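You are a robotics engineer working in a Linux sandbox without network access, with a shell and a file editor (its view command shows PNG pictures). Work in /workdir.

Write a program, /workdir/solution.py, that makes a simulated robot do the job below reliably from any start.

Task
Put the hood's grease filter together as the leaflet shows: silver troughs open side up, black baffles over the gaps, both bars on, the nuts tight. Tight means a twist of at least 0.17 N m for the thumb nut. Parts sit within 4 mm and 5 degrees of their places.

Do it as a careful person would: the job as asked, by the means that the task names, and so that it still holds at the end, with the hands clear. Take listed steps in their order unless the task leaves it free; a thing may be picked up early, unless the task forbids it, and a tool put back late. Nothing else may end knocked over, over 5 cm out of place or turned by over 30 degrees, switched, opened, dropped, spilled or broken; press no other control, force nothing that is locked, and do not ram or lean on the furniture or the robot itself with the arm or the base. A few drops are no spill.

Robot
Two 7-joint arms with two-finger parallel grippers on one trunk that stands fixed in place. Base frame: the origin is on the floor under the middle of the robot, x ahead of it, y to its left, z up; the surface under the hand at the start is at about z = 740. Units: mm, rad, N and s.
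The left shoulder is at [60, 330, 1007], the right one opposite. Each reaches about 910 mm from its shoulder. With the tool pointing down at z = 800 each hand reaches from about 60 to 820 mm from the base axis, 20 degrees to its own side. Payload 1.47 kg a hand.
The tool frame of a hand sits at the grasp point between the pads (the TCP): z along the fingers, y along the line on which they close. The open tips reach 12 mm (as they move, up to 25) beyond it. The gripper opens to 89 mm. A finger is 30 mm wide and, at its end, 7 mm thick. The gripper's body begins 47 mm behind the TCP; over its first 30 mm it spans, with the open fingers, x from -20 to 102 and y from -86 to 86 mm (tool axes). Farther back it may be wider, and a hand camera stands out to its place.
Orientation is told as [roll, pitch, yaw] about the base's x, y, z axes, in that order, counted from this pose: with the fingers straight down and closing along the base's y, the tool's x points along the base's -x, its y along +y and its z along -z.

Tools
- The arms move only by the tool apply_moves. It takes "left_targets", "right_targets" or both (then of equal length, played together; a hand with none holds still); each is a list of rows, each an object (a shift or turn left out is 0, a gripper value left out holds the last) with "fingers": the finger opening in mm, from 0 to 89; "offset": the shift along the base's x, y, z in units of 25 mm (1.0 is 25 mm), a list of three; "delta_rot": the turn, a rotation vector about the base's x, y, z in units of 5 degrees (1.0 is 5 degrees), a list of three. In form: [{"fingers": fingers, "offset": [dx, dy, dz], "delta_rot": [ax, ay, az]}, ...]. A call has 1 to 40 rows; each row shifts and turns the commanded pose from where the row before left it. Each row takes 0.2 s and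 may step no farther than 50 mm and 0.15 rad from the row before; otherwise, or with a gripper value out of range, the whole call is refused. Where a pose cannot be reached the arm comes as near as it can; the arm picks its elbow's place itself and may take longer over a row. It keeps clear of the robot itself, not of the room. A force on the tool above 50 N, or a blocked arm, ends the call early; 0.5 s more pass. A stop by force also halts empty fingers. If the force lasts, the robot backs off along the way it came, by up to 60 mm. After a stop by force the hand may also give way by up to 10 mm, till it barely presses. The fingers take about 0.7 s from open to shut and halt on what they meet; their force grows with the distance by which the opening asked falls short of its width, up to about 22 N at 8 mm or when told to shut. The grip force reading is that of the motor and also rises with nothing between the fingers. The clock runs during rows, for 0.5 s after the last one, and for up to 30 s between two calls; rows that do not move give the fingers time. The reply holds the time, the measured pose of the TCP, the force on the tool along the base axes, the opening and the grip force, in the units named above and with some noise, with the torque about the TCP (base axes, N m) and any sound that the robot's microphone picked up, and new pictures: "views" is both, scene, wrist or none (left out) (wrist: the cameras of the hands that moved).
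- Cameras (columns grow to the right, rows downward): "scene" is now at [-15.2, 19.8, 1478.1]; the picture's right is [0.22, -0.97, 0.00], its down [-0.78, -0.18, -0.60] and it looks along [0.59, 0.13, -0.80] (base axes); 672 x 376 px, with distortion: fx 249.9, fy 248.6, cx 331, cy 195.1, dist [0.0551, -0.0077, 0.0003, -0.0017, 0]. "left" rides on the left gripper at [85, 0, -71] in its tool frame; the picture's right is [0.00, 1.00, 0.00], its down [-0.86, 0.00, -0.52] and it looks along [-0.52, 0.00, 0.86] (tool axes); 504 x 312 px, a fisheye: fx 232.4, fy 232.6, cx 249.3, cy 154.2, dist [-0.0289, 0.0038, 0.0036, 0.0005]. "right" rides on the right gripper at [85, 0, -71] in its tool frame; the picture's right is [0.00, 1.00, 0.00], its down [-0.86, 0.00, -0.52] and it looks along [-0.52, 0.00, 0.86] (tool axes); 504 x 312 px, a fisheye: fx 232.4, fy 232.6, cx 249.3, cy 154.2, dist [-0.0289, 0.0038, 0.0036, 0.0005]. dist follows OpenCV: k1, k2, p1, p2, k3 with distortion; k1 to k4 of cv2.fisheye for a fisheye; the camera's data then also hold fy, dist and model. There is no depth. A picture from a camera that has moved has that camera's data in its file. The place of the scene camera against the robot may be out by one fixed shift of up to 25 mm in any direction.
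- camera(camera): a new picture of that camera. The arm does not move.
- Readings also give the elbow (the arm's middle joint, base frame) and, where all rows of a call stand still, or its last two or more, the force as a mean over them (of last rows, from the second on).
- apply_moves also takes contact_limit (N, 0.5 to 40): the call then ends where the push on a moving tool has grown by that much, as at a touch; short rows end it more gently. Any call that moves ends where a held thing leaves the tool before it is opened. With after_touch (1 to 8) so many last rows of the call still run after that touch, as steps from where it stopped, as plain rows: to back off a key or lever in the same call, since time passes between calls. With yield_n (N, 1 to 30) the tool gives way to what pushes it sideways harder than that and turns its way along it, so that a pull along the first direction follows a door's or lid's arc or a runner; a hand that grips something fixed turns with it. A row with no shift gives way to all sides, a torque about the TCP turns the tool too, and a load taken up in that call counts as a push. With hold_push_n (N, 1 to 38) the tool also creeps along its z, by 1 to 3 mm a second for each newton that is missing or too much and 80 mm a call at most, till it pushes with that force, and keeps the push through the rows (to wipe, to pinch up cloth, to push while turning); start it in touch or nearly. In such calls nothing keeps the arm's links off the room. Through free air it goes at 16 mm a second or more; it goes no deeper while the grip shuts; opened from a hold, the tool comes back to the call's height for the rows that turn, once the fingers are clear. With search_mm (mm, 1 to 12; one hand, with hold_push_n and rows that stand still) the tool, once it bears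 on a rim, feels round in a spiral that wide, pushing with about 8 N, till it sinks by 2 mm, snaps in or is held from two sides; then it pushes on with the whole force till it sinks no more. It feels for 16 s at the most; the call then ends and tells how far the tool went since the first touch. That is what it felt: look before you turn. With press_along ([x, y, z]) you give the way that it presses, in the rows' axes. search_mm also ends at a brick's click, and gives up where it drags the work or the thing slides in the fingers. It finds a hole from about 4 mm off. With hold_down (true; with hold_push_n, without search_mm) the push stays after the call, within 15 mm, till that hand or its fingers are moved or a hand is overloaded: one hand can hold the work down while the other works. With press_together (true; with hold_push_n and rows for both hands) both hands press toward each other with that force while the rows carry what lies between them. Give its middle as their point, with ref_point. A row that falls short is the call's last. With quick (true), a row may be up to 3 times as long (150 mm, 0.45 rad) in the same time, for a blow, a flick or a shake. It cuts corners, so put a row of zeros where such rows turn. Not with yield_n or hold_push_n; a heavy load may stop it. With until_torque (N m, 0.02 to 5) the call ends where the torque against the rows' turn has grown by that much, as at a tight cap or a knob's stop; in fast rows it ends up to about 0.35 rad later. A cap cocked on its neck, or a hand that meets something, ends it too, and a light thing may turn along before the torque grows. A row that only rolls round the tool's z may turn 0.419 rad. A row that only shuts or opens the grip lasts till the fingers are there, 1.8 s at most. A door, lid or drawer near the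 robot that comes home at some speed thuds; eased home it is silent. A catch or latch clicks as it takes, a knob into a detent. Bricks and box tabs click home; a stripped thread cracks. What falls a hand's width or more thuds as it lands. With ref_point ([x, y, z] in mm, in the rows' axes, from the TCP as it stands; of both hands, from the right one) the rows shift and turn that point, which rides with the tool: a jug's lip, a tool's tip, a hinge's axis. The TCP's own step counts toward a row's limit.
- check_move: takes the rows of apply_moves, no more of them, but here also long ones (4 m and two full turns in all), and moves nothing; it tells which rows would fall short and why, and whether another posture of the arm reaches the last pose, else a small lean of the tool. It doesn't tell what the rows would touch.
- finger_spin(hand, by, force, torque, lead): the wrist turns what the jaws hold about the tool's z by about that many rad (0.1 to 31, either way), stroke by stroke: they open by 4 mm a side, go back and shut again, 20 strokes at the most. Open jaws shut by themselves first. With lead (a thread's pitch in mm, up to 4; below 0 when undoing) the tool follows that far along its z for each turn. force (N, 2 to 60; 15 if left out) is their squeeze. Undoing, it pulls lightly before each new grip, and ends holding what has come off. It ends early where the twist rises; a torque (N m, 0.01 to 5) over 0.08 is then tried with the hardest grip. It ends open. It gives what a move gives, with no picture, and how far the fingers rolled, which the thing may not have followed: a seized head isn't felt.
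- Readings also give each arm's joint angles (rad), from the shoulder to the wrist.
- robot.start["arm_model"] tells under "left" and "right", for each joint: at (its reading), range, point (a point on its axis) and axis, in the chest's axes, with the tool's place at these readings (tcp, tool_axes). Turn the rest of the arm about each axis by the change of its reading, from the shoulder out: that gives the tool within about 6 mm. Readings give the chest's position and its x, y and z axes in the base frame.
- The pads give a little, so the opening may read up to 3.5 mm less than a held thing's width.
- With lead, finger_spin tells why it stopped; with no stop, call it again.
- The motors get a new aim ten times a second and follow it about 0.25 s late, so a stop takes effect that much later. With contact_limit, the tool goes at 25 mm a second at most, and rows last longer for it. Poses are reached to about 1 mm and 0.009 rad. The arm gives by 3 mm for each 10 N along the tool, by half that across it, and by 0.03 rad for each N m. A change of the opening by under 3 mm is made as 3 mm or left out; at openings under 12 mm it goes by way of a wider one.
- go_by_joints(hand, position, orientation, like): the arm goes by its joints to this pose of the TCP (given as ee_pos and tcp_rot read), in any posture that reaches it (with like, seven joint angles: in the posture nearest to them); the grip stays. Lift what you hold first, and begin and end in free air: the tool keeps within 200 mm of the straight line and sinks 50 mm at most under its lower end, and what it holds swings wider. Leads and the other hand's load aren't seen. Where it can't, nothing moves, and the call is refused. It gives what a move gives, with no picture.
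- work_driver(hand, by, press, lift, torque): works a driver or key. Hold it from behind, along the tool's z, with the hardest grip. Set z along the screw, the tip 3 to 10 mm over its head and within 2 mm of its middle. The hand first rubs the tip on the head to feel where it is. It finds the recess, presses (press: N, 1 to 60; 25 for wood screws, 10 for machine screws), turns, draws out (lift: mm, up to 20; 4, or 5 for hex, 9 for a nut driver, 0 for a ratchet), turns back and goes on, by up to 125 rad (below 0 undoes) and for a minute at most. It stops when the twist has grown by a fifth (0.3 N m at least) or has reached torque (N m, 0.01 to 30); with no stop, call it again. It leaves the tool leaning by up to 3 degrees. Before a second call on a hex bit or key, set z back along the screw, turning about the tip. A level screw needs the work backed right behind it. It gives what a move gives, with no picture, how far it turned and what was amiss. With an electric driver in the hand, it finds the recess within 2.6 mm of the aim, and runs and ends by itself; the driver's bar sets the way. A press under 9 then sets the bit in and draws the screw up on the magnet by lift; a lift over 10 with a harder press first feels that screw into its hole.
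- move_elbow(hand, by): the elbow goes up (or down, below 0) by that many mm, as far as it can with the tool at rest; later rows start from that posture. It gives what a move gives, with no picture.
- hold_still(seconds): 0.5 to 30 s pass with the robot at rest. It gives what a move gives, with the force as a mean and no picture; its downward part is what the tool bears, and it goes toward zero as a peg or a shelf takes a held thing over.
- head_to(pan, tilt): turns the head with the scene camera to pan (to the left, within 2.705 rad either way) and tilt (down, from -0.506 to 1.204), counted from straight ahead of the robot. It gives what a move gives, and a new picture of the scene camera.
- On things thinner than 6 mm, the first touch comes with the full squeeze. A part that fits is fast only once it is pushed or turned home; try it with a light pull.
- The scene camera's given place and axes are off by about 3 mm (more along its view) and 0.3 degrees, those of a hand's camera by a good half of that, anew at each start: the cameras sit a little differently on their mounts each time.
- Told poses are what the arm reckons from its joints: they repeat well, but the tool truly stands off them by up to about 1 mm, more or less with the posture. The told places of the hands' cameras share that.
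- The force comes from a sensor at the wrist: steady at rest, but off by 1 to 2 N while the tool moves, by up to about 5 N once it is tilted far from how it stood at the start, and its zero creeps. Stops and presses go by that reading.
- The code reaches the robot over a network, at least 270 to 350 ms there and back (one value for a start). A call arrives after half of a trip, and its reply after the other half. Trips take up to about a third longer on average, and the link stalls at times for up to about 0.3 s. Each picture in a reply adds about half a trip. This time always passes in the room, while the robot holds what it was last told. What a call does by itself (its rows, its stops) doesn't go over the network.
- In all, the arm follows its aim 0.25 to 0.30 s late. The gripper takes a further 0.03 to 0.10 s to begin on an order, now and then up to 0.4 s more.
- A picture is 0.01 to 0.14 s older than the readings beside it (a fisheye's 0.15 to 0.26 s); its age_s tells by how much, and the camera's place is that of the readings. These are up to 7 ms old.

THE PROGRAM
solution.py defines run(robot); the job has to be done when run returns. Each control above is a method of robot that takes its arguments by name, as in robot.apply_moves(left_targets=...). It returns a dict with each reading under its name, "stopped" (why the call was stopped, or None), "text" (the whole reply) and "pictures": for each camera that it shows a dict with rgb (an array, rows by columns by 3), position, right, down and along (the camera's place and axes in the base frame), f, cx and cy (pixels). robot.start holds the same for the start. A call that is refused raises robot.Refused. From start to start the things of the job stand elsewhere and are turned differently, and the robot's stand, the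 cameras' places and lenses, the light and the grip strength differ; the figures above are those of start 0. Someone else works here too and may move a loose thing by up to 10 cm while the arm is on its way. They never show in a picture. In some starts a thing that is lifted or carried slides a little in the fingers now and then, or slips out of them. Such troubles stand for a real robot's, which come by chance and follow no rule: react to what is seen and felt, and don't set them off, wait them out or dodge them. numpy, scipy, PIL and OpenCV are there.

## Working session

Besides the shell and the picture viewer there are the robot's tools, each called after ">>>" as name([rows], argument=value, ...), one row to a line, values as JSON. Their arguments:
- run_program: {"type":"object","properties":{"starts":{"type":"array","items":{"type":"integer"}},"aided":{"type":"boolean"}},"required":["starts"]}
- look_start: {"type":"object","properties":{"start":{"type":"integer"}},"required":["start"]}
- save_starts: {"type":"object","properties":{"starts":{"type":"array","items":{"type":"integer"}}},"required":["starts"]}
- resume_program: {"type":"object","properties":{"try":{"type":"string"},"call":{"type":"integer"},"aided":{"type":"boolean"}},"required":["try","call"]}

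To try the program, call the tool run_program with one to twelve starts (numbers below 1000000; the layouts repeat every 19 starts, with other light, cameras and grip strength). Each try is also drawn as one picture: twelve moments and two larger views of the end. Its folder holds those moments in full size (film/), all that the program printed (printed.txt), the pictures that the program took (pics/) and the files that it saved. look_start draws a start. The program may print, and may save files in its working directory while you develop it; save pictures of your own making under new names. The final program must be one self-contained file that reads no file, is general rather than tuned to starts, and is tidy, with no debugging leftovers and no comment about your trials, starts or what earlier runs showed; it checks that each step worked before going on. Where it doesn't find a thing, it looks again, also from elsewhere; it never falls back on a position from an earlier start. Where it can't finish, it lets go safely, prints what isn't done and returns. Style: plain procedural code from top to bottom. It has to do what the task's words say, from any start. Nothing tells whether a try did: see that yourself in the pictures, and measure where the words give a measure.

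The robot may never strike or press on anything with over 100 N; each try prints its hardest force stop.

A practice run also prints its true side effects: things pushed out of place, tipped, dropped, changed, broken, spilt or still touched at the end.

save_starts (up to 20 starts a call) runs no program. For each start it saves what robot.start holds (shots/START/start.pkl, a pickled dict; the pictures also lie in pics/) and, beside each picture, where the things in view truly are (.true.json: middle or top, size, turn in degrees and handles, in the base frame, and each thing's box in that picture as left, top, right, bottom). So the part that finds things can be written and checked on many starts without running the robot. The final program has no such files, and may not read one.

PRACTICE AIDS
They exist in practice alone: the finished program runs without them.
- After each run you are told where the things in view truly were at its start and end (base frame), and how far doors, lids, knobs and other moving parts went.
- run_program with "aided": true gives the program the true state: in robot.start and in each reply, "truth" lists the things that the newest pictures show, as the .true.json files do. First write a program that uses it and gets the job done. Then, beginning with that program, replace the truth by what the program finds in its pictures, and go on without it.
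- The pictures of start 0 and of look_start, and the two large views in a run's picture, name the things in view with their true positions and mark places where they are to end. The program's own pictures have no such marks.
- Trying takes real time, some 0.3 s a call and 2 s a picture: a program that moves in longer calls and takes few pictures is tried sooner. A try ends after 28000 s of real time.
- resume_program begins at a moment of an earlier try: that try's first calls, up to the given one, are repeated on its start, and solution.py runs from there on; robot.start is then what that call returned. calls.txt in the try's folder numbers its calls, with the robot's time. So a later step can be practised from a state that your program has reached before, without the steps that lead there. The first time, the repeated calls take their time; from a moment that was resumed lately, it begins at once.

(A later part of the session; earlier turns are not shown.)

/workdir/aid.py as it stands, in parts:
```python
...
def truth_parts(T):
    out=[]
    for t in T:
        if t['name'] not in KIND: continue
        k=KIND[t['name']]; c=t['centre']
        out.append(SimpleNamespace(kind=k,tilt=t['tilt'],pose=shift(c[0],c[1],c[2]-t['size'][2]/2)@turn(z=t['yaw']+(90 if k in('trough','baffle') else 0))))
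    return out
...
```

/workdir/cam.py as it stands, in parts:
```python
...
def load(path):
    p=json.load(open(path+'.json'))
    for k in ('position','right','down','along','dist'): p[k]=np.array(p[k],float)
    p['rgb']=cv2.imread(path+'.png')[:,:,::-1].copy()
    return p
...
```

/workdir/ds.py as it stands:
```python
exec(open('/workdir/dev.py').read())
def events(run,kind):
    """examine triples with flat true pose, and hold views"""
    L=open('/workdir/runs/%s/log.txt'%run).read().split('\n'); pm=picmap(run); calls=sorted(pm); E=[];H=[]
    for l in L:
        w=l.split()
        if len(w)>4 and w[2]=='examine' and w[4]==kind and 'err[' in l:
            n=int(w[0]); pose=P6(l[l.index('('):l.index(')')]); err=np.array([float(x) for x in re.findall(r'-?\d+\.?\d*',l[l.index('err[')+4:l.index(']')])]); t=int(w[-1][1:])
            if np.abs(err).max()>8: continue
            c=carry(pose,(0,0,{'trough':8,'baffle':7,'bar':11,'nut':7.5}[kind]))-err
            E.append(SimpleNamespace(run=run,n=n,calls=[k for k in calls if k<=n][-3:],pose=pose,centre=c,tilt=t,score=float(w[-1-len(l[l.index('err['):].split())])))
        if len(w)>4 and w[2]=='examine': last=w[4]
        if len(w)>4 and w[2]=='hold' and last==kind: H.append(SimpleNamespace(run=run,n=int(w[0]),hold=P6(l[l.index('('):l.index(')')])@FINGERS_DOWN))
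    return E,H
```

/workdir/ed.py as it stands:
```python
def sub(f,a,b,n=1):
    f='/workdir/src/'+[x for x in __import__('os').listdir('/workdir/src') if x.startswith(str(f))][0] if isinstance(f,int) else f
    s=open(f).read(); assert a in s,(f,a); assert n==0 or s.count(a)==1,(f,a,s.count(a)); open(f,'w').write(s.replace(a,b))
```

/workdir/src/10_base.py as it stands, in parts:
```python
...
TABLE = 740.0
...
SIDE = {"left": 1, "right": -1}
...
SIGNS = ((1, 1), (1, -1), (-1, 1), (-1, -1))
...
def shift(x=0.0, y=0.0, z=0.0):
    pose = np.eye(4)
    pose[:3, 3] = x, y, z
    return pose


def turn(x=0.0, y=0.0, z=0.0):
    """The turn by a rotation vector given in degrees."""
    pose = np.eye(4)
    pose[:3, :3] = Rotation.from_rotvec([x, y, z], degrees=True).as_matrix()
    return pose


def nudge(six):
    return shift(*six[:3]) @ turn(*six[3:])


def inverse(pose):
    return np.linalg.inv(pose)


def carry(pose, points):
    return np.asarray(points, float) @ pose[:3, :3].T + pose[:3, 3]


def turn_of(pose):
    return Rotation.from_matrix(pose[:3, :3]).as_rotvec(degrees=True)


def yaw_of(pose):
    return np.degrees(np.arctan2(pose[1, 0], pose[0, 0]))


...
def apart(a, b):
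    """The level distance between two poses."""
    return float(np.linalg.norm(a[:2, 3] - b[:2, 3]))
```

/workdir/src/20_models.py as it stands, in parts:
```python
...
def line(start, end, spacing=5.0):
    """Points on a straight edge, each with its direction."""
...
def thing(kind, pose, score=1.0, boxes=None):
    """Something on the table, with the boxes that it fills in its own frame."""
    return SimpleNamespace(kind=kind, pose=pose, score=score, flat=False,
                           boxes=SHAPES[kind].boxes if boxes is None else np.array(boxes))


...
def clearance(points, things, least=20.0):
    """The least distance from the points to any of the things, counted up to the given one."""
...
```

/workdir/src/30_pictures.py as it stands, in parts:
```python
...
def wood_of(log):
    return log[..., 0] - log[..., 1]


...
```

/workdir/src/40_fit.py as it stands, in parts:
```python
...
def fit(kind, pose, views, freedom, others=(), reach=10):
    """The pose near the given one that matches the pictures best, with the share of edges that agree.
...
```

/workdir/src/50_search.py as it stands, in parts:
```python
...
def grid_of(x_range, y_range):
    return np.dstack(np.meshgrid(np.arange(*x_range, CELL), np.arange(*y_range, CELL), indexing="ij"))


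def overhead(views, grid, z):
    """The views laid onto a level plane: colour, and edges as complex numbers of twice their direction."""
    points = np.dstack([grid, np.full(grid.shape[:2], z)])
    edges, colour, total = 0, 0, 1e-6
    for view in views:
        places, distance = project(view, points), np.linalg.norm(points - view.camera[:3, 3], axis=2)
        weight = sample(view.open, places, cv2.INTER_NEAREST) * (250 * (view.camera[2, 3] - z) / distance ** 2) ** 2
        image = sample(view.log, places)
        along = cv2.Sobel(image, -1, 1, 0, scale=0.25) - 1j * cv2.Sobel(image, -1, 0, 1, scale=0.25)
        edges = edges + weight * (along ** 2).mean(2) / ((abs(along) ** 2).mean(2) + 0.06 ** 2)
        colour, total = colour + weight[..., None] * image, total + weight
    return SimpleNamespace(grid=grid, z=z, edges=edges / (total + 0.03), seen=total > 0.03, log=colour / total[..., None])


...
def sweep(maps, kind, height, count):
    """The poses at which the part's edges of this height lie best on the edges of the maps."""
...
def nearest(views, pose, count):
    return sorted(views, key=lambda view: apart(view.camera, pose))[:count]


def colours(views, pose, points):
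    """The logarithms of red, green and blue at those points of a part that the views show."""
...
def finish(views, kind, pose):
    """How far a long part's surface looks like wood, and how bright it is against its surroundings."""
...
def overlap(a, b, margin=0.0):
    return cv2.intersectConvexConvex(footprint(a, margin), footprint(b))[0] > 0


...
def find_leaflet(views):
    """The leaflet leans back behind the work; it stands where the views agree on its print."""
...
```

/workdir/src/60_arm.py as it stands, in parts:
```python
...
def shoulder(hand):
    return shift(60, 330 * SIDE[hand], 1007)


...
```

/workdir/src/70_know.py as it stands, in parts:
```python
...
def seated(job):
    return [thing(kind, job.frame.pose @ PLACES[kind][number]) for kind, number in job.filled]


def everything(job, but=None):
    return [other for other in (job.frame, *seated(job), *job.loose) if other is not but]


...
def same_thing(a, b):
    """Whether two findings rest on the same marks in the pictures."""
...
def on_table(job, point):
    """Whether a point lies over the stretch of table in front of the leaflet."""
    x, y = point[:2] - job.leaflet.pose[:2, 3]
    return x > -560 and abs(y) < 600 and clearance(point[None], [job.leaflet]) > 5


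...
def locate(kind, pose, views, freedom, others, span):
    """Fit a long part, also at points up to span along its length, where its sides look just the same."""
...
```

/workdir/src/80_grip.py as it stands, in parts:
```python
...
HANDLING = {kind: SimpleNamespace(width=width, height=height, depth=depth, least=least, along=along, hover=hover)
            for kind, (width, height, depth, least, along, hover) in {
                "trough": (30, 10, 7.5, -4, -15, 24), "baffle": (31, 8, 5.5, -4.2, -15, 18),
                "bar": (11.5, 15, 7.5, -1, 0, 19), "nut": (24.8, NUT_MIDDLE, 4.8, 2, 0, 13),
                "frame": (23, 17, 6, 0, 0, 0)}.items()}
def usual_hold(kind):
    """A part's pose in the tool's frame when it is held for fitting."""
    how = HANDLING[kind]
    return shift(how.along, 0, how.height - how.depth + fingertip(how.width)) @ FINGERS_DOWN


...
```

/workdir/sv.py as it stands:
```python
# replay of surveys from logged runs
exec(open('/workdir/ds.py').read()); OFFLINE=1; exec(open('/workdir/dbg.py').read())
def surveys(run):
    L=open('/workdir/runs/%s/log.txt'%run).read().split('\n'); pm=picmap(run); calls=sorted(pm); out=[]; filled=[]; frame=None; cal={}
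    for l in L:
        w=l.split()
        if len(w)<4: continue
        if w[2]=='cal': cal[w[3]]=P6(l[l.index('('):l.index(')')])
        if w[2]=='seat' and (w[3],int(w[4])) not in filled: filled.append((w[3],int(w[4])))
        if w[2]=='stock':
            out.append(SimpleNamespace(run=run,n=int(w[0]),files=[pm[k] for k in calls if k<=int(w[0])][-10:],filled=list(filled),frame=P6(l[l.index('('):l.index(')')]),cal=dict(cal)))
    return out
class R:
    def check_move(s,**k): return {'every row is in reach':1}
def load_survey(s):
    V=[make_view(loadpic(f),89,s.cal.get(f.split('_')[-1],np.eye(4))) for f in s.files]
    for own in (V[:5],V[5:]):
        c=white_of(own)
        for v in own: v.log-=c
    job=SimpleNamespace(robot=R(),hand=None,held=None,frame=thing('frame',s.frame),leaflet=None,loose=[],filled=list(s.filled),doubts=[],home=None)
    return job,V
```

View /workdir/tmp/m.png

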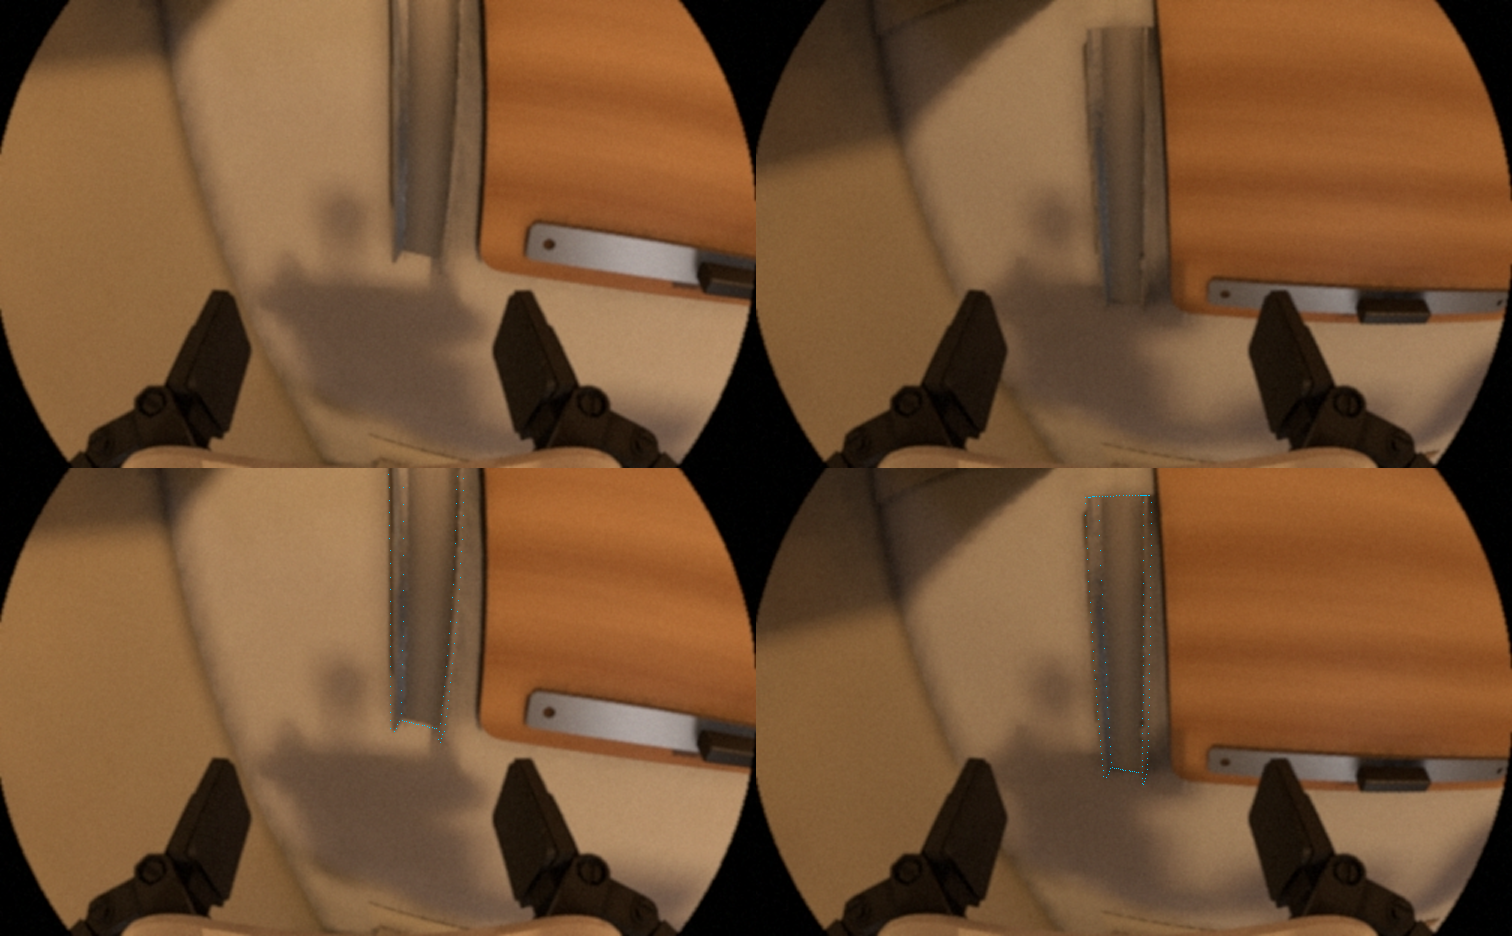

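```bash
cd /workdir && cat > tmp/a.py <<'EOF'
exec(open('/workdir/sv.py').read())
RUNS=sorted(d.split('/')[-1] for d in glob.glob('runs/023_*'))
H={k:[] for k in ('trough','baffle','bar')}; E=[]
for r in RUNS:
    for k in H:
        e,h=events(r,k)
        for x in h: x.v=rv(x.run,x.n,HANDLING[k].width)
        H[k]+=h
        if k=='trough': E+=[x for x in e if x.tilt==0]
for e in E: e.V=[rv(e.run,n,89) for n in e.calls]
for ALONG,KNEE in (((-1.5,0,1.5),0.04),((-3,-1.5,0,1.5,3),0.028),((-1.5,0,1.5),0.022),((-3,-1.5,0,1.5,3),0.02)):
    print(ALONG,KNEE)
    for kind in H:
        F=[]
        for h in H[kind]:
            v=h.v; V=[SimpleNamespace(**{**vars(v),"camera":inverse(v.tool)@v.camera})]
            p,s=locate(kind,usual_hold(kind),V,(3,0.15,1.5,0.15,0.4,0.1),(),12); x=inverse(usual_hold(kind))@p; F.append(np.r_[x[:3,3],turn_of(x),s])
        F=np.array(F); print('   hold',kind,len(F),'mean',F.mean(0).round(2),'sd',F.std(0).round(2),'min score',np.sort(F[:,6])[:3].round(2),'x',np.sort(F[:,0])[[0,1,2,-3,-2,-1]].round(1))
    rs=np.random.default_rng(0); F=[];S=[]
    for e in E:
        flat=shift(*e.centre[:2],round(e.centre[2])-8)@turn(z=yaw_of(e.pose))
        p,s=locate('trough',flat@nudge(rs.normal(size=6)*(4,1.5,2,3,0.7,0.7)),e.V,(6,3,3,6,1.5,1.5),(),48); x=inverse(flat)@p
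        F.append(np.r_[carry(x,(0,0,8))-(0,0,8),turn_of(x)]); S.append(s)
        if abs(F[-1][0])>4: print('      ',e.run,e.n,F[-1].round(1),s,fit('trough',flat,e.V,(1,1,1,3,.5,.5))[1])
    F=np.array(F); print('   exam',len(F),np.sort(S)[:6].round(2),'rms',np.sqrt((F**2).mean(0)).round(1),'max',abs(F).max(0).round(1),flush=True)
EOF
time python3 tmp/a.py
```

```text
(-1.5, 0, 1.5) 0.04
   hold trough 50 mean [ 0.36 -0.04  0.07  0.02 -0.08 -0.02  0.69] sd [0.83 0.16 1.03 0.02 0.2  0.06 0.09] min score [0.48 0.53 0.54] x [-1.4 -1.3 -1.3  1.7  1.8  2. ]
   hold baffle 35 mean [ 0.53 -0.03 -0.69  0.01  0.07  0.01  0.86] sd [0.46 0.12 0.79 0.03 0.18 0.07 0.03] min score [0.8  0.82 0.82] x [-0.8 -0.3 -0.   1.2  1.3  1.4]
   hold bar 17 mean [ 0.89  0.01 -0.3  -0.    0.21 -0.02  0.81] sd [0.84 0.13 0.6  0.01 0.23 0.05 0.06] min score [0.69 0.71 0.72] x [-1.  -0.3 -0.1  1.7  2.2  2.2]
       023_start0 110 [-11.4  -0.3   1.2  -0.6  -3.3   0.5] 0.546353128705917 0.6450224016121724
   exam 65 [0.43 0.45 0.47 0.55 0.55 0.6 ] rms [1.7 0.8 0.6 2.9 0.6 0.1] max [11.4  1.8  1.6 13.   3.3  0.5]
(-3, -1.5, 0, 1.5, 3) 0.028
   hold trough 50 mean [ 0.37 -0.04 -0.05  0.02 -0.1  -0.03  0.73] sd [0.85 0.16 0.97 0.02 0.25 0.06 0.08] min score [0.54 0.6  0.6 ] x [-1.4 -1.4 -1.4  1.7  2.   2.1]
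   hold baffle 35 mean [ 0.56 -0.03 -0.71  0.01  0.05  0.01  0.88] sd [0.46 0.12 0.8  0.02 0.17 0.07 0.02] min score [0.83 0.83 0.84] x [-0.8 -0.1 -0.   1.2  1.3  1.4]
   hold bar 17 mean [ 0.88  0.01 -0.3  -0.    0.21 -0.02  0.83] sd [0.91 0.13 0.63 0.01 0.23 0.05 0.05] min score [0.74 0.75 0.76] x [-1.4 -0.3 -0.1  1.8  2.3  2.3]
   exam 65 [0.49 0.52 0.56 0.59 0.6  0.65] rms [0.9 0.8 0.6 2.7 0.4 0.1] max [ 2.2  1.7  2.4 12.5  1.2  0.4]
(-1.5, 0, 1.5) 0.022
   hold trough 50 mean [ 0.38 -0.04 -0.08  0.02 -0.11 -0.03  0.76] sd [0.85 0.17 0.97 0.02 0.23 0.06 0.07] min score [0.57 0.65 0.65] x [-1.4 -1.4 -1.3  1.8  2.   2.1]
   hold baffle 35 mean [ 0.54 -0.02 -0.7   0.01  0.07  0.    0.88] sd [0.45 0.12 0.78 0.02 0.17 0.06 0.02] min score [0.81 0.83 0.84] x [-0.7 -0.2 -0.   1.2  1.3  1.4]
   hold bar 17 mean [ 1.76  0.01 -0.33 -0.    0.22 -0.02  0.85] sd [3.59 0.13 0.57 0.01 0.2  0.05 0.04] min score [0.77 0.79 0.8 ] x [-0.3 -0.3 -0.1  2.2  2.2 15.8]
   exam 65 [0.61 0.62 0.63 0.67 0.68 0.7 ] rms [0.9 0.8 0.5 1.8 0.4 0.1] max [2.2 1.7 1.6 4.6 1.1 0.3]
(-3, -1.5, 0, 1.5, 3) 0.02
   hold trough 50 mean [ 0.38 -0.03 -0.09  0.02 -0.12 -0.03  0.76] sd [0.85 0.17 0.98 0.02 0.24 0.06 0.07] min score [0.57 0.63 0.64] x [-1.4 -1.4 -1.4  1.7  1.9  2.2]
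   hold baffle 35 mean [ 0.56 -0.03 -0.72  0.01  0.06  0.01  0.89] sd [0.46 0.13 0.8  0.03 0.19 0.07 0.02] min score [0.83 0.84 0.84] x [-0.7 -0.1 -0.   1.2  1.3  1.5]
   hold bar 17 mean [ 0.95  0.   -0.35 -0.    0.22 -0.02  0.86] sd [0.77 0.14 0.53 0.01 0.21 0.05 0.04] min score [0.79 0.79 0.79] x [-0.4 -0.3 -0.1  1.8  2.2  2.3]
   exam 65 [0.62 0.63 0.64 0.68 0.69 0.71] rms [0.9 0.8 0.5 1.8 0.4 0.1] max [2.3 1.7 1.6 4.5 1.2 0.3]
real	1m24.130s
user	2m33.413s
sys	0m4.734s
```

```bash
cd /workdir && python3 - <<'EOF'
from ed import sub
sub(40,"for k in ALONG) / len(ALONG)","for k in (-3, -1.5, 0, 1.5, 3)) / 5")
sub(40,"(middle ** 2 + KNEE ** 2)","(middle ** 2 + 0.02 ** 2)")
sub(40,"ALONG, KNEE = (-1.5, 0, 1.5), 0.04\n\n\n","")
EOF
cat > t7.py <<'EOF'
# raw candidate features on all surveys
exec(open('/workdir/sv.py').read())
import multiprocessing as mp
def work(a):
    run,k=a; S=surveys(run)[k]; job,V=load_survey(S); n=int(run.split('start')[1])
    T=truth_parts(json.load(open('shots/%d/pics/000_scene.true.json'%n))['things'])
    grid = grid_of((150, 1000), (-680, 760)); job.leaflet=find_leaflet(V)
    maps = [overhead(V, grid, TABLE + height) for height in (5, 14, 23, 32, 41)]; out=[]
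    for merit,pose in sweep(maps[1:],'baffle',14,70):
        if not on_table(job,pose[:3,3]): continue
        near=nearest(V,pose,4); fits={kind: fit(kind,pose,near,(5,2,4,6,1.5,1)) for kind in ('trough','baffle')}
        form=max(fits,key=lambda kind:fits[kind][1]); p=fits[form][0]; top={"trough": 7, "baffle": 14}[form]
        ins=colours(near,p,np.vstack([line((0,5*b,top),(a*77,5*b,top))[:,:3] for a,b in SIGNS]))
        out.append(dict(merit=merit,fits=fits,form=form,finish=finish(near,form,p),wood=np.percentile(wood_of(ins),(25,50,75)) if len(ins)>9 else np.ones(3),kind='long'))
    for merit,pose in sweep(maps[:-1],'bar',5,14):
        if not on_table(job,pose[:3,3]): continue
        near=nearest(V,pose,4); p,s=fit('bar',pose,near,(5,2,4,2,1,1))
        out.append(dict(merit=merit,fits={'bar':(p,s)},form='bar',finish=finish(near,'bar',p),kind='bar'))
    return dict(run=run,k=k,T=T,S=S,out=out)
if __name__=='__main__':
    cv2.setNumThreads(1)
    jobs=[(r,k) for r in sorted(d.split('/')[-1] for d in glob.glob('runs/023_*')+glob.glob('runs/022_start1')) for k in range(len(surveys(r)))]
    print(len(jobs)); pickle.dump(mp.Pool(2).map(work,jobs,1),open('tmp/cand_%s.pkl'%sys.argv[1],'wb'))
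EOF
export OMP_NUM_THREADS=1 OPENBLAS_NUM_THREADS=1; time python3 t7.py 06; sed -i 's/+ 0.06 \*\* 2)/+ 0.04 ** 2)/' src/50_search.py;  time python3 t7.py 04
```

```text
39
39/workdir/src/50_search.py:162: RuntimeWarning: Mean of empty slice.
  if shared.max() > best[0] * whole[top].mean():
numpy/_core/_methods.py:144: RuntimeWarning: invalid value encountered in scalar divide
  ret = ret.dtype.type(ret / rcount)

real	3m37.085s
user	6m46.622s
sys	0m5.097s
/workdir/src/50_search.py:162: RuntimeWarning: Mean of empty slice.
  if shared.max() > best[0] * whole[top].mean():
numpy/_core/_methods.py:144: RuntimeWarning: invalid value encountered in scalar divide
  ret = ret.dtype.type(ret / rcount)

real	3m17.125s
user	6m18.711s
sys	0m4.557s
```

```bash
cd /workdir && cat > t8.py <<'EOF'
exec(open('/workdir/sv.py').read())
def sunk(job,part): return clearance(carry(part.pose, line((-85, 0, 10), (85, 0, 10))[:, :3]), [job.frame]) == 0
for tag in sys.argv[1:]:
  print('==',tag); TR=[];FA=[]
  for D in pickle.load(open('tmp/cand_%s.pkl'%tag,'rb')):
    job=SimpleNamespace(frame=thing('frame',D['S'].frame),filled=D['S'].filled,loose=[])
    C=[]
    for c in D['out']:
        f=c['fits']; wood,br=c['finish']
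        kind='bar' if c['kind']=='bar' else 'trough' if br+2*(f['trough'][1]-f['baffle'][1])>-0.7 else 'baffle'
        p=thing(kind,f[kind][0],f[kind][1]+c['merit']-0.6); p.c=c; p.wood=wood; p.br=br; p.tag=(D['run'][9:],D['k']); C.append(p)
    true=[]
    for t in D['T']:
        if t.kind in ('trough','baffle','bar'):
            m=[p for p in C if apart(p.pose,t.pose)<12 and abs(p.pose[:3,0]@t.pose[:3,0])>0.995]
            m=[p for p in m if p.kind==t.kind]
            if m and (D['k']==0 or max(p.score for p in m)>0.4): true.append(max(m,key=lambda p:p.score))
            elif D['k']==0: print('missing',D['run'],t.kind,t.pose[:3,3])
    TR+=true
    for p in C:
        if not any(same_thing(p,o) for o in true+seated(job)):
            p.crossed=any(overlap(p,o,-2) for o in true+everything(job)); p.sunk=sunk(job,p); FA.append(p)
  d=lambda p:'%s%s(%d,%d,%d) s%.2f m%.2f w%.2f/%s b%.1f'%(p.kind[:3],p.tag,*p.pose[:3,3],p.score,p.c['merit'],p.wood,np.round(p.c.get('wood',[0,0,0])[1],2),p.br)
  for k in ('trough','baffle','bar'):
    print(k,'true lowest'); [print('    ',d(p)) for p in sorted((p for p in TR if p.kind==k),key=lambda p:p.score)[:6 if k=='trough' else 2]]
    print('  true woodiest'); [print('    ',d(p)) for p in sorted((p for p in TR if p.kind==k),key=lambda p:-p.wood)[:4 if k=='trough' else 1]]
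    print('  false best'); [print('    ',d(p),p.crossed,p.sunk) for p in sorted((p for p in FA if p.kind==k),key=lambda p:-p.score+0.25*(p.crossed+p.sunk)+2*max(0,p.wood-0.1))[:10 if k=='trough' else 5]]
EOF
python3 t8.py 06 04
```

```text
== 06
trough true lowest
     tro('4', 3)(796,379,741) s0.47 m0.47 w0.11/0.04 b-0.5
     tro('4', 0)(794,381,741) s0.50 m0.47 w0.07/0.04 b-0.4
     tro('0', 4)(854,432,737) s0.50 m0.47 w0.01/-0.01 b-0.5
     tro('0', 1)(853,432,737) s0.52 m0.47 w0.01/-0.01 b-0.5
     tro('3', 0)(852,445,741) s0.55 m0.51 w0.03/0.01 b-0.4
     tro('3', 1)(851,442,743) s0.57 m0.50 w0.14/0.04 b-0.3
  true woodiest
     tro('3', 1)(851,442,743) s0.57 m0.50 w0.14/0.04 b-0.3
     tro('17', 2)(796,415,743) s0.69 m0.57 w0.12/0.03 b-0.4
     tro('4', 2)(796,378,741) s0.59 m0.52 w0.11/0.04 b-0.5
     tro('4', 3)(796,379,741) s0.47 m0.47 w0.11/0.04 b-0.5
  false best
     tro('8', 1)(379,40,739) s0.88 m0.68 w0.01/-0.01 b-0.2 False False
     tro('4', 1)(685,302,746) s0.80 m0.63 w0.02/0.01 b-0.5 False False
     tro('8', 1)(383,40,744) s0.79 m0.67 w0.01/-0.01 b-0.2 False False
     tro('11', 2)(342,279,740) s0.79 m0.68 w0.03/-0.01 b-0.3 False False
     tro('11', 1)(414,222,739) s0.76 m0.63 w0.01/-0.1 b0.1 False False
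     tro('1', 1)(381,-155,740) s0.76 m0.57 w0.02/0.02 b0.0 False False
     tro('1', 2)(419,223,741) s0.74 m0.59 w0.03/-0.02 b-0.1 False False
     tro('17', 4)(597,267,746) s0.76 m0.57 w0.03/0.02 b-0.4 True True
     tro('3', 1)(675,-172,750) s0.69 m0.56 w0.21/0.2 b0.2 False False
     tro('3', 2)(798,-182,745) s0.73 m0.61 w0.23/0.22 b0.6 False False
baffle true lowest
     baf('17', 3)(662,-138,746) s0.83 m0.67 w0.02/0.01 b-0.9
     baf('0', 0)(667,-180,748) s0.83 m0.68 w0.03/0.01 b-0.8
  true woodiest
     baf('3', 2)(828,-181,745) s1.06 m0.74 w0.04/0.04 b-0.8
  false best
     baf('3', 4)(840,-181,748) s1.08 m0.78 w0.04/0.03 b-0.9 False False
     baf('3', 3)(840,-181,748) s1.07 m0.77 w0.04/0.03 b-1.0 False False
     baf('14', 2)(762,-173,747) s1.01 m0.75 w0.02/0.01 b-0.9 False False
     baf('3', 4)(842,-202,746) s0.69 m0.55 w0.03/0.03 b-0.9 False False
     baf('3', 3)(843,-196,745) s0.68 m0.53 w0.04/0.03 b-1.0 False False
bar true lowest
     bar('3', 4)(625,508,747) s0.67 m0.56 w0.05/0 b-0.5
     bar('3', 1)(625,508,747) s0.68 m0.56 w0.05/0 b-0.5
  true woodiest
     bar('3', 2)(770,-323,747) s0.88 m0.62 w0.07/0 b-0.2
  false best
     bar('1', 3)(665,-411,748) s0.95 m0.66 w0.07/0 b-0.2 False False
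     bar('17', 2)(828,452,729) s0.47 m0.44 w0.12/0 b-0.5 False False
     bar('14', 2)(676,198,738) s0.35 m0.40 w0.05/0 b-0.2 False False
     bar('14', 2)(637,196,741) s0.34 m0.43 w0.03/0 b-0.1 False False
     bar('14', 3)(632,197,736) s0.29 m0.41 w0.03/0 b-0.0 False False
== 04
trough true lowest
     tro('4', 3)(796,379,741) s0.53 m0.53 w0.11/0.04 b-0.5
     tro('4', 0)(794,381,741) s0.56 m0.53 w0.07/0.04 b-0.4
     tro('0', 4)(854,432,736) s0.57 m0.53 w0.01/-0.01 b-0.5
     tro('0', 1)(853,432,737) s0.59 m0.54 w0.01/-0.01 b-0.5
     tro('3', 0)(852,445,741) s0.61 m0.57 w0.03/0.01 b-0.4
     tro('3', 1)(851,442,743) s0.63 m0.56 w0.14/0.04 b-0.3
  true woodiest
     tro('3', 1)(851,442,743) s0.63 m0.56 w0.14/0.04 b-0.3
     tro('17', 2)(796,415,743) s0.75 m0.63 w0.12/0.03 b-0.4
     tro('4', 2)(796,378,741) s0.65 m0.58 w0.11/0.04 b-0.5
     tro('4', 3)(796,379,741) s0.53 m0.53 w0.11/0.04 b-0.5
  false best
     tro('8', 1)(379,40,739) s0.92 m0.72 w0.01/-0.01 b-0.2 False False
     tro('4', 1)(685,302,746) s0.85 m0.68 w0.02/0.01 b-0.5 False False
     tro('11', 2)(342,279,740) s0.84 m0.73 w0.03/-0.01 b-0.3 False False
     tro('8', 1)(383,40,744) s0.84 m0.71 w0.01/-0.01 b-0.2 False False
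     tro('1', 1)(381,-155,740) s0.82 m0.63 w0.02/0.02 b0.0 False False
     tro('11', 1)(414,222,739) s0.80 m0.67 w0.01/-0.1 b0.1 False False
     tro('1', 2)(419,223,741) s0.78 m0.63 w0.03/-0.02 b-0.1 False False
     tro('17', 4)(597,267,746) s0.78 m0.59 w0.03/0.02 b-0.4 True True
     tro('3', 1)(675,-172,750) s0.74 m0.60 w0.21/0.2 b0.2 False False
     tro('3', 2)(798,-182,745) s0.77 m0.66 w0.23/0.22 b0.6 False False
baffle true lowest
     baf('17', 3)(662,-138,746) s0.86 m0.71 w0.02/0.01 b-0.9
     baf('0', 0)(667,-180,748) s0.87 m0.71 w0.03/0.01 b-0.8
  true woodiest
     baf('3', 2)(827,-181,746) s1.09 m0.77 w0.04/0.04 b-0.8
  false best
     baf('3', 4)(840,-181,748) s1.10 m0.80 w0.04/0.03 b-0.9 False False
     baf('3', 3)(840,-181,748) s1.09 m0.80 w0.04/0.03 b-1.0 False False
     baf('14', 2)(762,-173,747) s1.04 m0.78 w0.02/0.01 b-0.9 False False
     baf('3', 4)(842,-202,746) s0.73 m0.59 w0.03/0.03 b-0.9 False False
     baf('3', 3)(843,-196,745) s0.72 m0.57 w0.04/0.03 b-1.0 False False
bar true lowest
     bar('3', 4)(625,508,747) s0.71 m0.61 w0.05/0 b-0.5
     bar('3', 1)(625,508,747) s0.73 m0.61 w0.05/0 b-0.5
  true woodiest
     bar('3', 2)(770,-323,747) s0.91 m0.66 w0.07/0 b-0.2
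  false best
     bar('1', 3)(665,-411,748) s0.99 m0.69 w0.07/0 b-0.2 False False
     bar('17', 2)(828,452,729) s0.51 m0.48 w0.12/0 b-0.5 False False
     bar('14', 2)(676,198,738) s0.37 m0.43 w0.05/0 b-0.2 False False
     bar('14', 2)(649,194,746) s0.37 m0.45 w0.04/0 b-0.1 False False
     bar('14', 2)(637,196,741) s0.36 m0.45 w0.03/0 b-0.1 False False
```

```bash
cd /workdir && python3 - <<'EOF'
s=open('t8.py').read()
s=s[:s.index("  for k in ('trough','baffle','bar'):")]+'''  cls=lambda p:p.br+2*(p.c['fits']['trough'][1]-p.c['fits']['baffle'][1])
  df=lambda p:(p.c['fits']['trough'][1]-p.c['fits']['baffle'][1])
  for f in (cls,df,lambda p:p.br): print(np.sort([f(p) for p in TR if p.kind=='trough'])[:6].round(2),np.sort([f(p) for p in TR if p.kind=='baffle'])[-6:].round(2))
  for k in ('trough','baffle'):
    F=[p for p in FA if p.kind==k and p.c['wood'][1]<0.1 and (p.score<0.8 or p.crossed)]
    print('  false best'); [print('    ',d(p),p.crossed,p.sunk) for p in sorted(F,key=lambda p:-p.score+0.25*(p.crossed+p.sunk))[:22 if k=='trough' else 8]]
'''
open('t9.py','w').write(s)
EOF
python3 t9.py 04
```

```text
== 04
[-0.52 -0.48 -0.47 -0.47 -0.47 -0.44] [-1.03 -1.02 -0.99 -0.96 -0.96 -0.94]
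[-0.17 -0.17 -0.14 -0.12 -0.1  -0.1 ] [-0.12 -0.12 -0.12 -0.11 -0.09 -0.07]
[-0.59 -0.48 -0.47 -0.47 -0.46 -0.46] [-0.64 -0.61 -0.59 -0.59 -0.57 -0.53]
  false best
     tro('11', 1)(414,222,739) s0.80 m0.67 w0.01/-0.1 b0.1 False False
     tro('1', 2)(419,223,741) s0.78 m0.63 w0.03/-0.02 b-0.1 False False
     tro('17', 4)(597,267,746) s0.78 m0.59 w0.03/0.02 b-0.4 True True
     tro('14', 1)(623,168,745) s0.75 m0.58 w0.03/0.02 b-0.3 True True
     tro('5', 1)(497,305,755) s0.74 m0.55 w0.01/-0.05 b0.0 True False
     tro('17', 2)(611,267,742) s0.74 m0.60 w0.04/0.02 b-0.4 True True
     tro('1', 3)(626,-411,735) s0.47 m0.48 w0.06/0.05 b-0.4 False False
     tro('17', 1)(600,271,738) s0.71 m0.58 w0.03/0.02 b-0.3 True True
     tro('1', 2)(455,200,767) s0.46 m0.52 w0.03/0.02 b-0.0 False False
     tro('0', 3)(590,216,749) s0.71 m0.59 w0.03/0.02 b-0.3 True True
     tro('1', 2)(455,218,767) s0.45 m0.54 w0.03/0.02 b-0.0 False False
     tro('1', 1)(681,26,745) s0.69 m0.57 w0.06/0.04 b-0.4 True True
     tro('4', 1)(685,351,745) s0.43 m0.47 w0.20/0.02 b-0.3 False False
     tro('4', 2)(682,47,736) s0.68 m0.57 w0.02/0.01 b-0.4 True True
     tro('17', 2)(591,267,742) s0.68 m0.54 w0.03/0.02 b-0.4 True True
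     tro('4', 1)(685,332,745) s0.42 m0.47 w0.02/0.01 b-0.4 False False
     tro('3', 3)(578,206,748) s0.67 m0.56 w0.03/0.02 b-0.3 True True
     tro('14', 4)(632,-110,739) s0.42 m0.49 w0.02/0.01 b-0.1 False False
     tro('1', 2)(687,34,736) s0.67 m0.58 w0.05/0.01 b-0.4 True True
     tro('5', 1)(485,106,745) s0.66 m0.52 w0.04/0.01 b-0.4 True True
     tro('0', 0)(631,-62,743) s0.41 m0.44 w0.03/0.02 b0.0 False False
     tro('11', 2)(569,-87,753) s0.66 m0.51 w0.05/0.03 b-0.2 True False
  false best
     baf('3', 4)(842,-202,746) s0.73 m0.59 w0.03/0.03 b-0.9 False False
     baf('3', 3)(843,-196,745) s0.72 m0.57 w0.04/0.03 b-1.0 False False
     baf('3', 3)(844,-222,744) s0.67 m0.53 w0.05/0.03 b-1.0 False False
     baf('14', 2)(763,-192,746) s0.63 m0.50 w0.02/0.01 b-1.0 False False
     baf('3', 4)(842,-221,746) s0.63 m0.53 w0.04/0.03 b-1.0 False False
     baf('1', 1)(687,39,740) s0.81 m0.58 w0.06/0.05 b-0.6 True True
     baf('1', 1)(679,56,745) s0.75 m0.60 w0.06/0.05 b-0.4 True True
     baf('1', 3)(439,-18,742) s0.75 m0.57 w0.04/0.01 b-0.9 True True
```

```bash
cd /workdir && cat > tmp/a.py <<'EOF'
exec(open('/workdir/sv.py').read())
for n in range(19):
    T=truth_parts(json.load(open('shots/%d/pics/000_scene.true.json'%n))['things'])
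    d=lambda p:min(apart(shoulder(h),p.pose) for h in SIDE)
    print(n,len(T),'frame',[(*p.pose[:2,3].astype(int).tolist(),round(yaw_of(p.pose))) for p in T if p.kind=='frame'],' '.join('%s(%d,%d,%d,y%d,t%d)d%d'%(p.kind,*p.pose[:3,3],yaw_of(p.pose)%180,p.tilt,d(p)) for p in T if p.kind!='frame' and (d(p)>735 or p.tilt)))
EOF
python3 tmp/a.py
```

```text
0 16 frame [(611, 87, 93)] trough(854,432,740,y86,t0)d800 baffle(788,-180,748,y92,t0)d743 nut(505,-157,743,y136,t44)d477 nut(509,-322,741,y71,t15)d449
1 16 frame [(581, 11, 10)] trough(458,247,747,y124,t6)d406 nut(446,-259,744,y94,t90)d392
2 16 frame [(655, 10, 163)] 
3 16 frame [(682, 91, -84)] trough(851,442,748,y105,t0)d798 baffle(826,-181,748,y89,t0)d780 nut(897,-230,739,y94,t0)d842
4 16 frame [(629, 41, -170)] trough(797,377,745,y92,t18)d738 nut(453,-372,743,y10,t45)d395
5 16 frame [(572, 91, -90)] nut(447,-74,744,y81,t90)d464
6 16 frame [(591, 38, -91)] nut(445,-270,744,y92,t90)d389 nut(456,-323,743,y84,t46)d396
7 16 frame [(589, 57, -175)] nut(461,-320,741,y44,t14)d401
8 16 frame [(582, 44, -7)] trough(454,329,744,y89,t17)d394 nut(463,-293,743,y168,t45)d404
9 16 frame [(608, -64, -92)] nut(444,-288,744,y96,t90)d386
10 16 frame [(572, 46, -94)] nut(459,-208,744,y159,t51)d417 nut(458,-134,743,y98,t42)d443
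11 16 frame [(620, 1, -173)] nut(792,-344,743,y86,t41)d732 nut(792,-243,743,y123,t47)d737
12 16 frame [(564, 42, -93)] 
13 16 frame [(613, 25, 179)] nut(787,-205,742,y80,t36)d737 nut(453,-128,743,y76,t45)d441
14 16 frame [(658, 43, -88)] baffle(812,-208,748,y94,t0)d761 nut(512,-170,743,y94,t44)d479 nut(500,-229,744,y94,t90)d451 nut(511,-336,741,y153,t15)d451
15 16 frame [(594, 31, 177)] trough(460,298,747,y58,t6)d401 nut(461,-264,741,y166,t15)d406
16 16 frame [(572, 47, -97)] trough(460,413,745,y89,t20)d408
17 16 frame [(640, 140, -90)] trough(517,396,748,y120,t7)d461 trough(795,415,748,y89,t0)d739 baffle(781,-143,748,y88,t0)d744
18 16 frame [(590, 40, -90)] nut(448,-144,744,y91,t90)d430 nut(446,-188,744,y81,t90)d411
```

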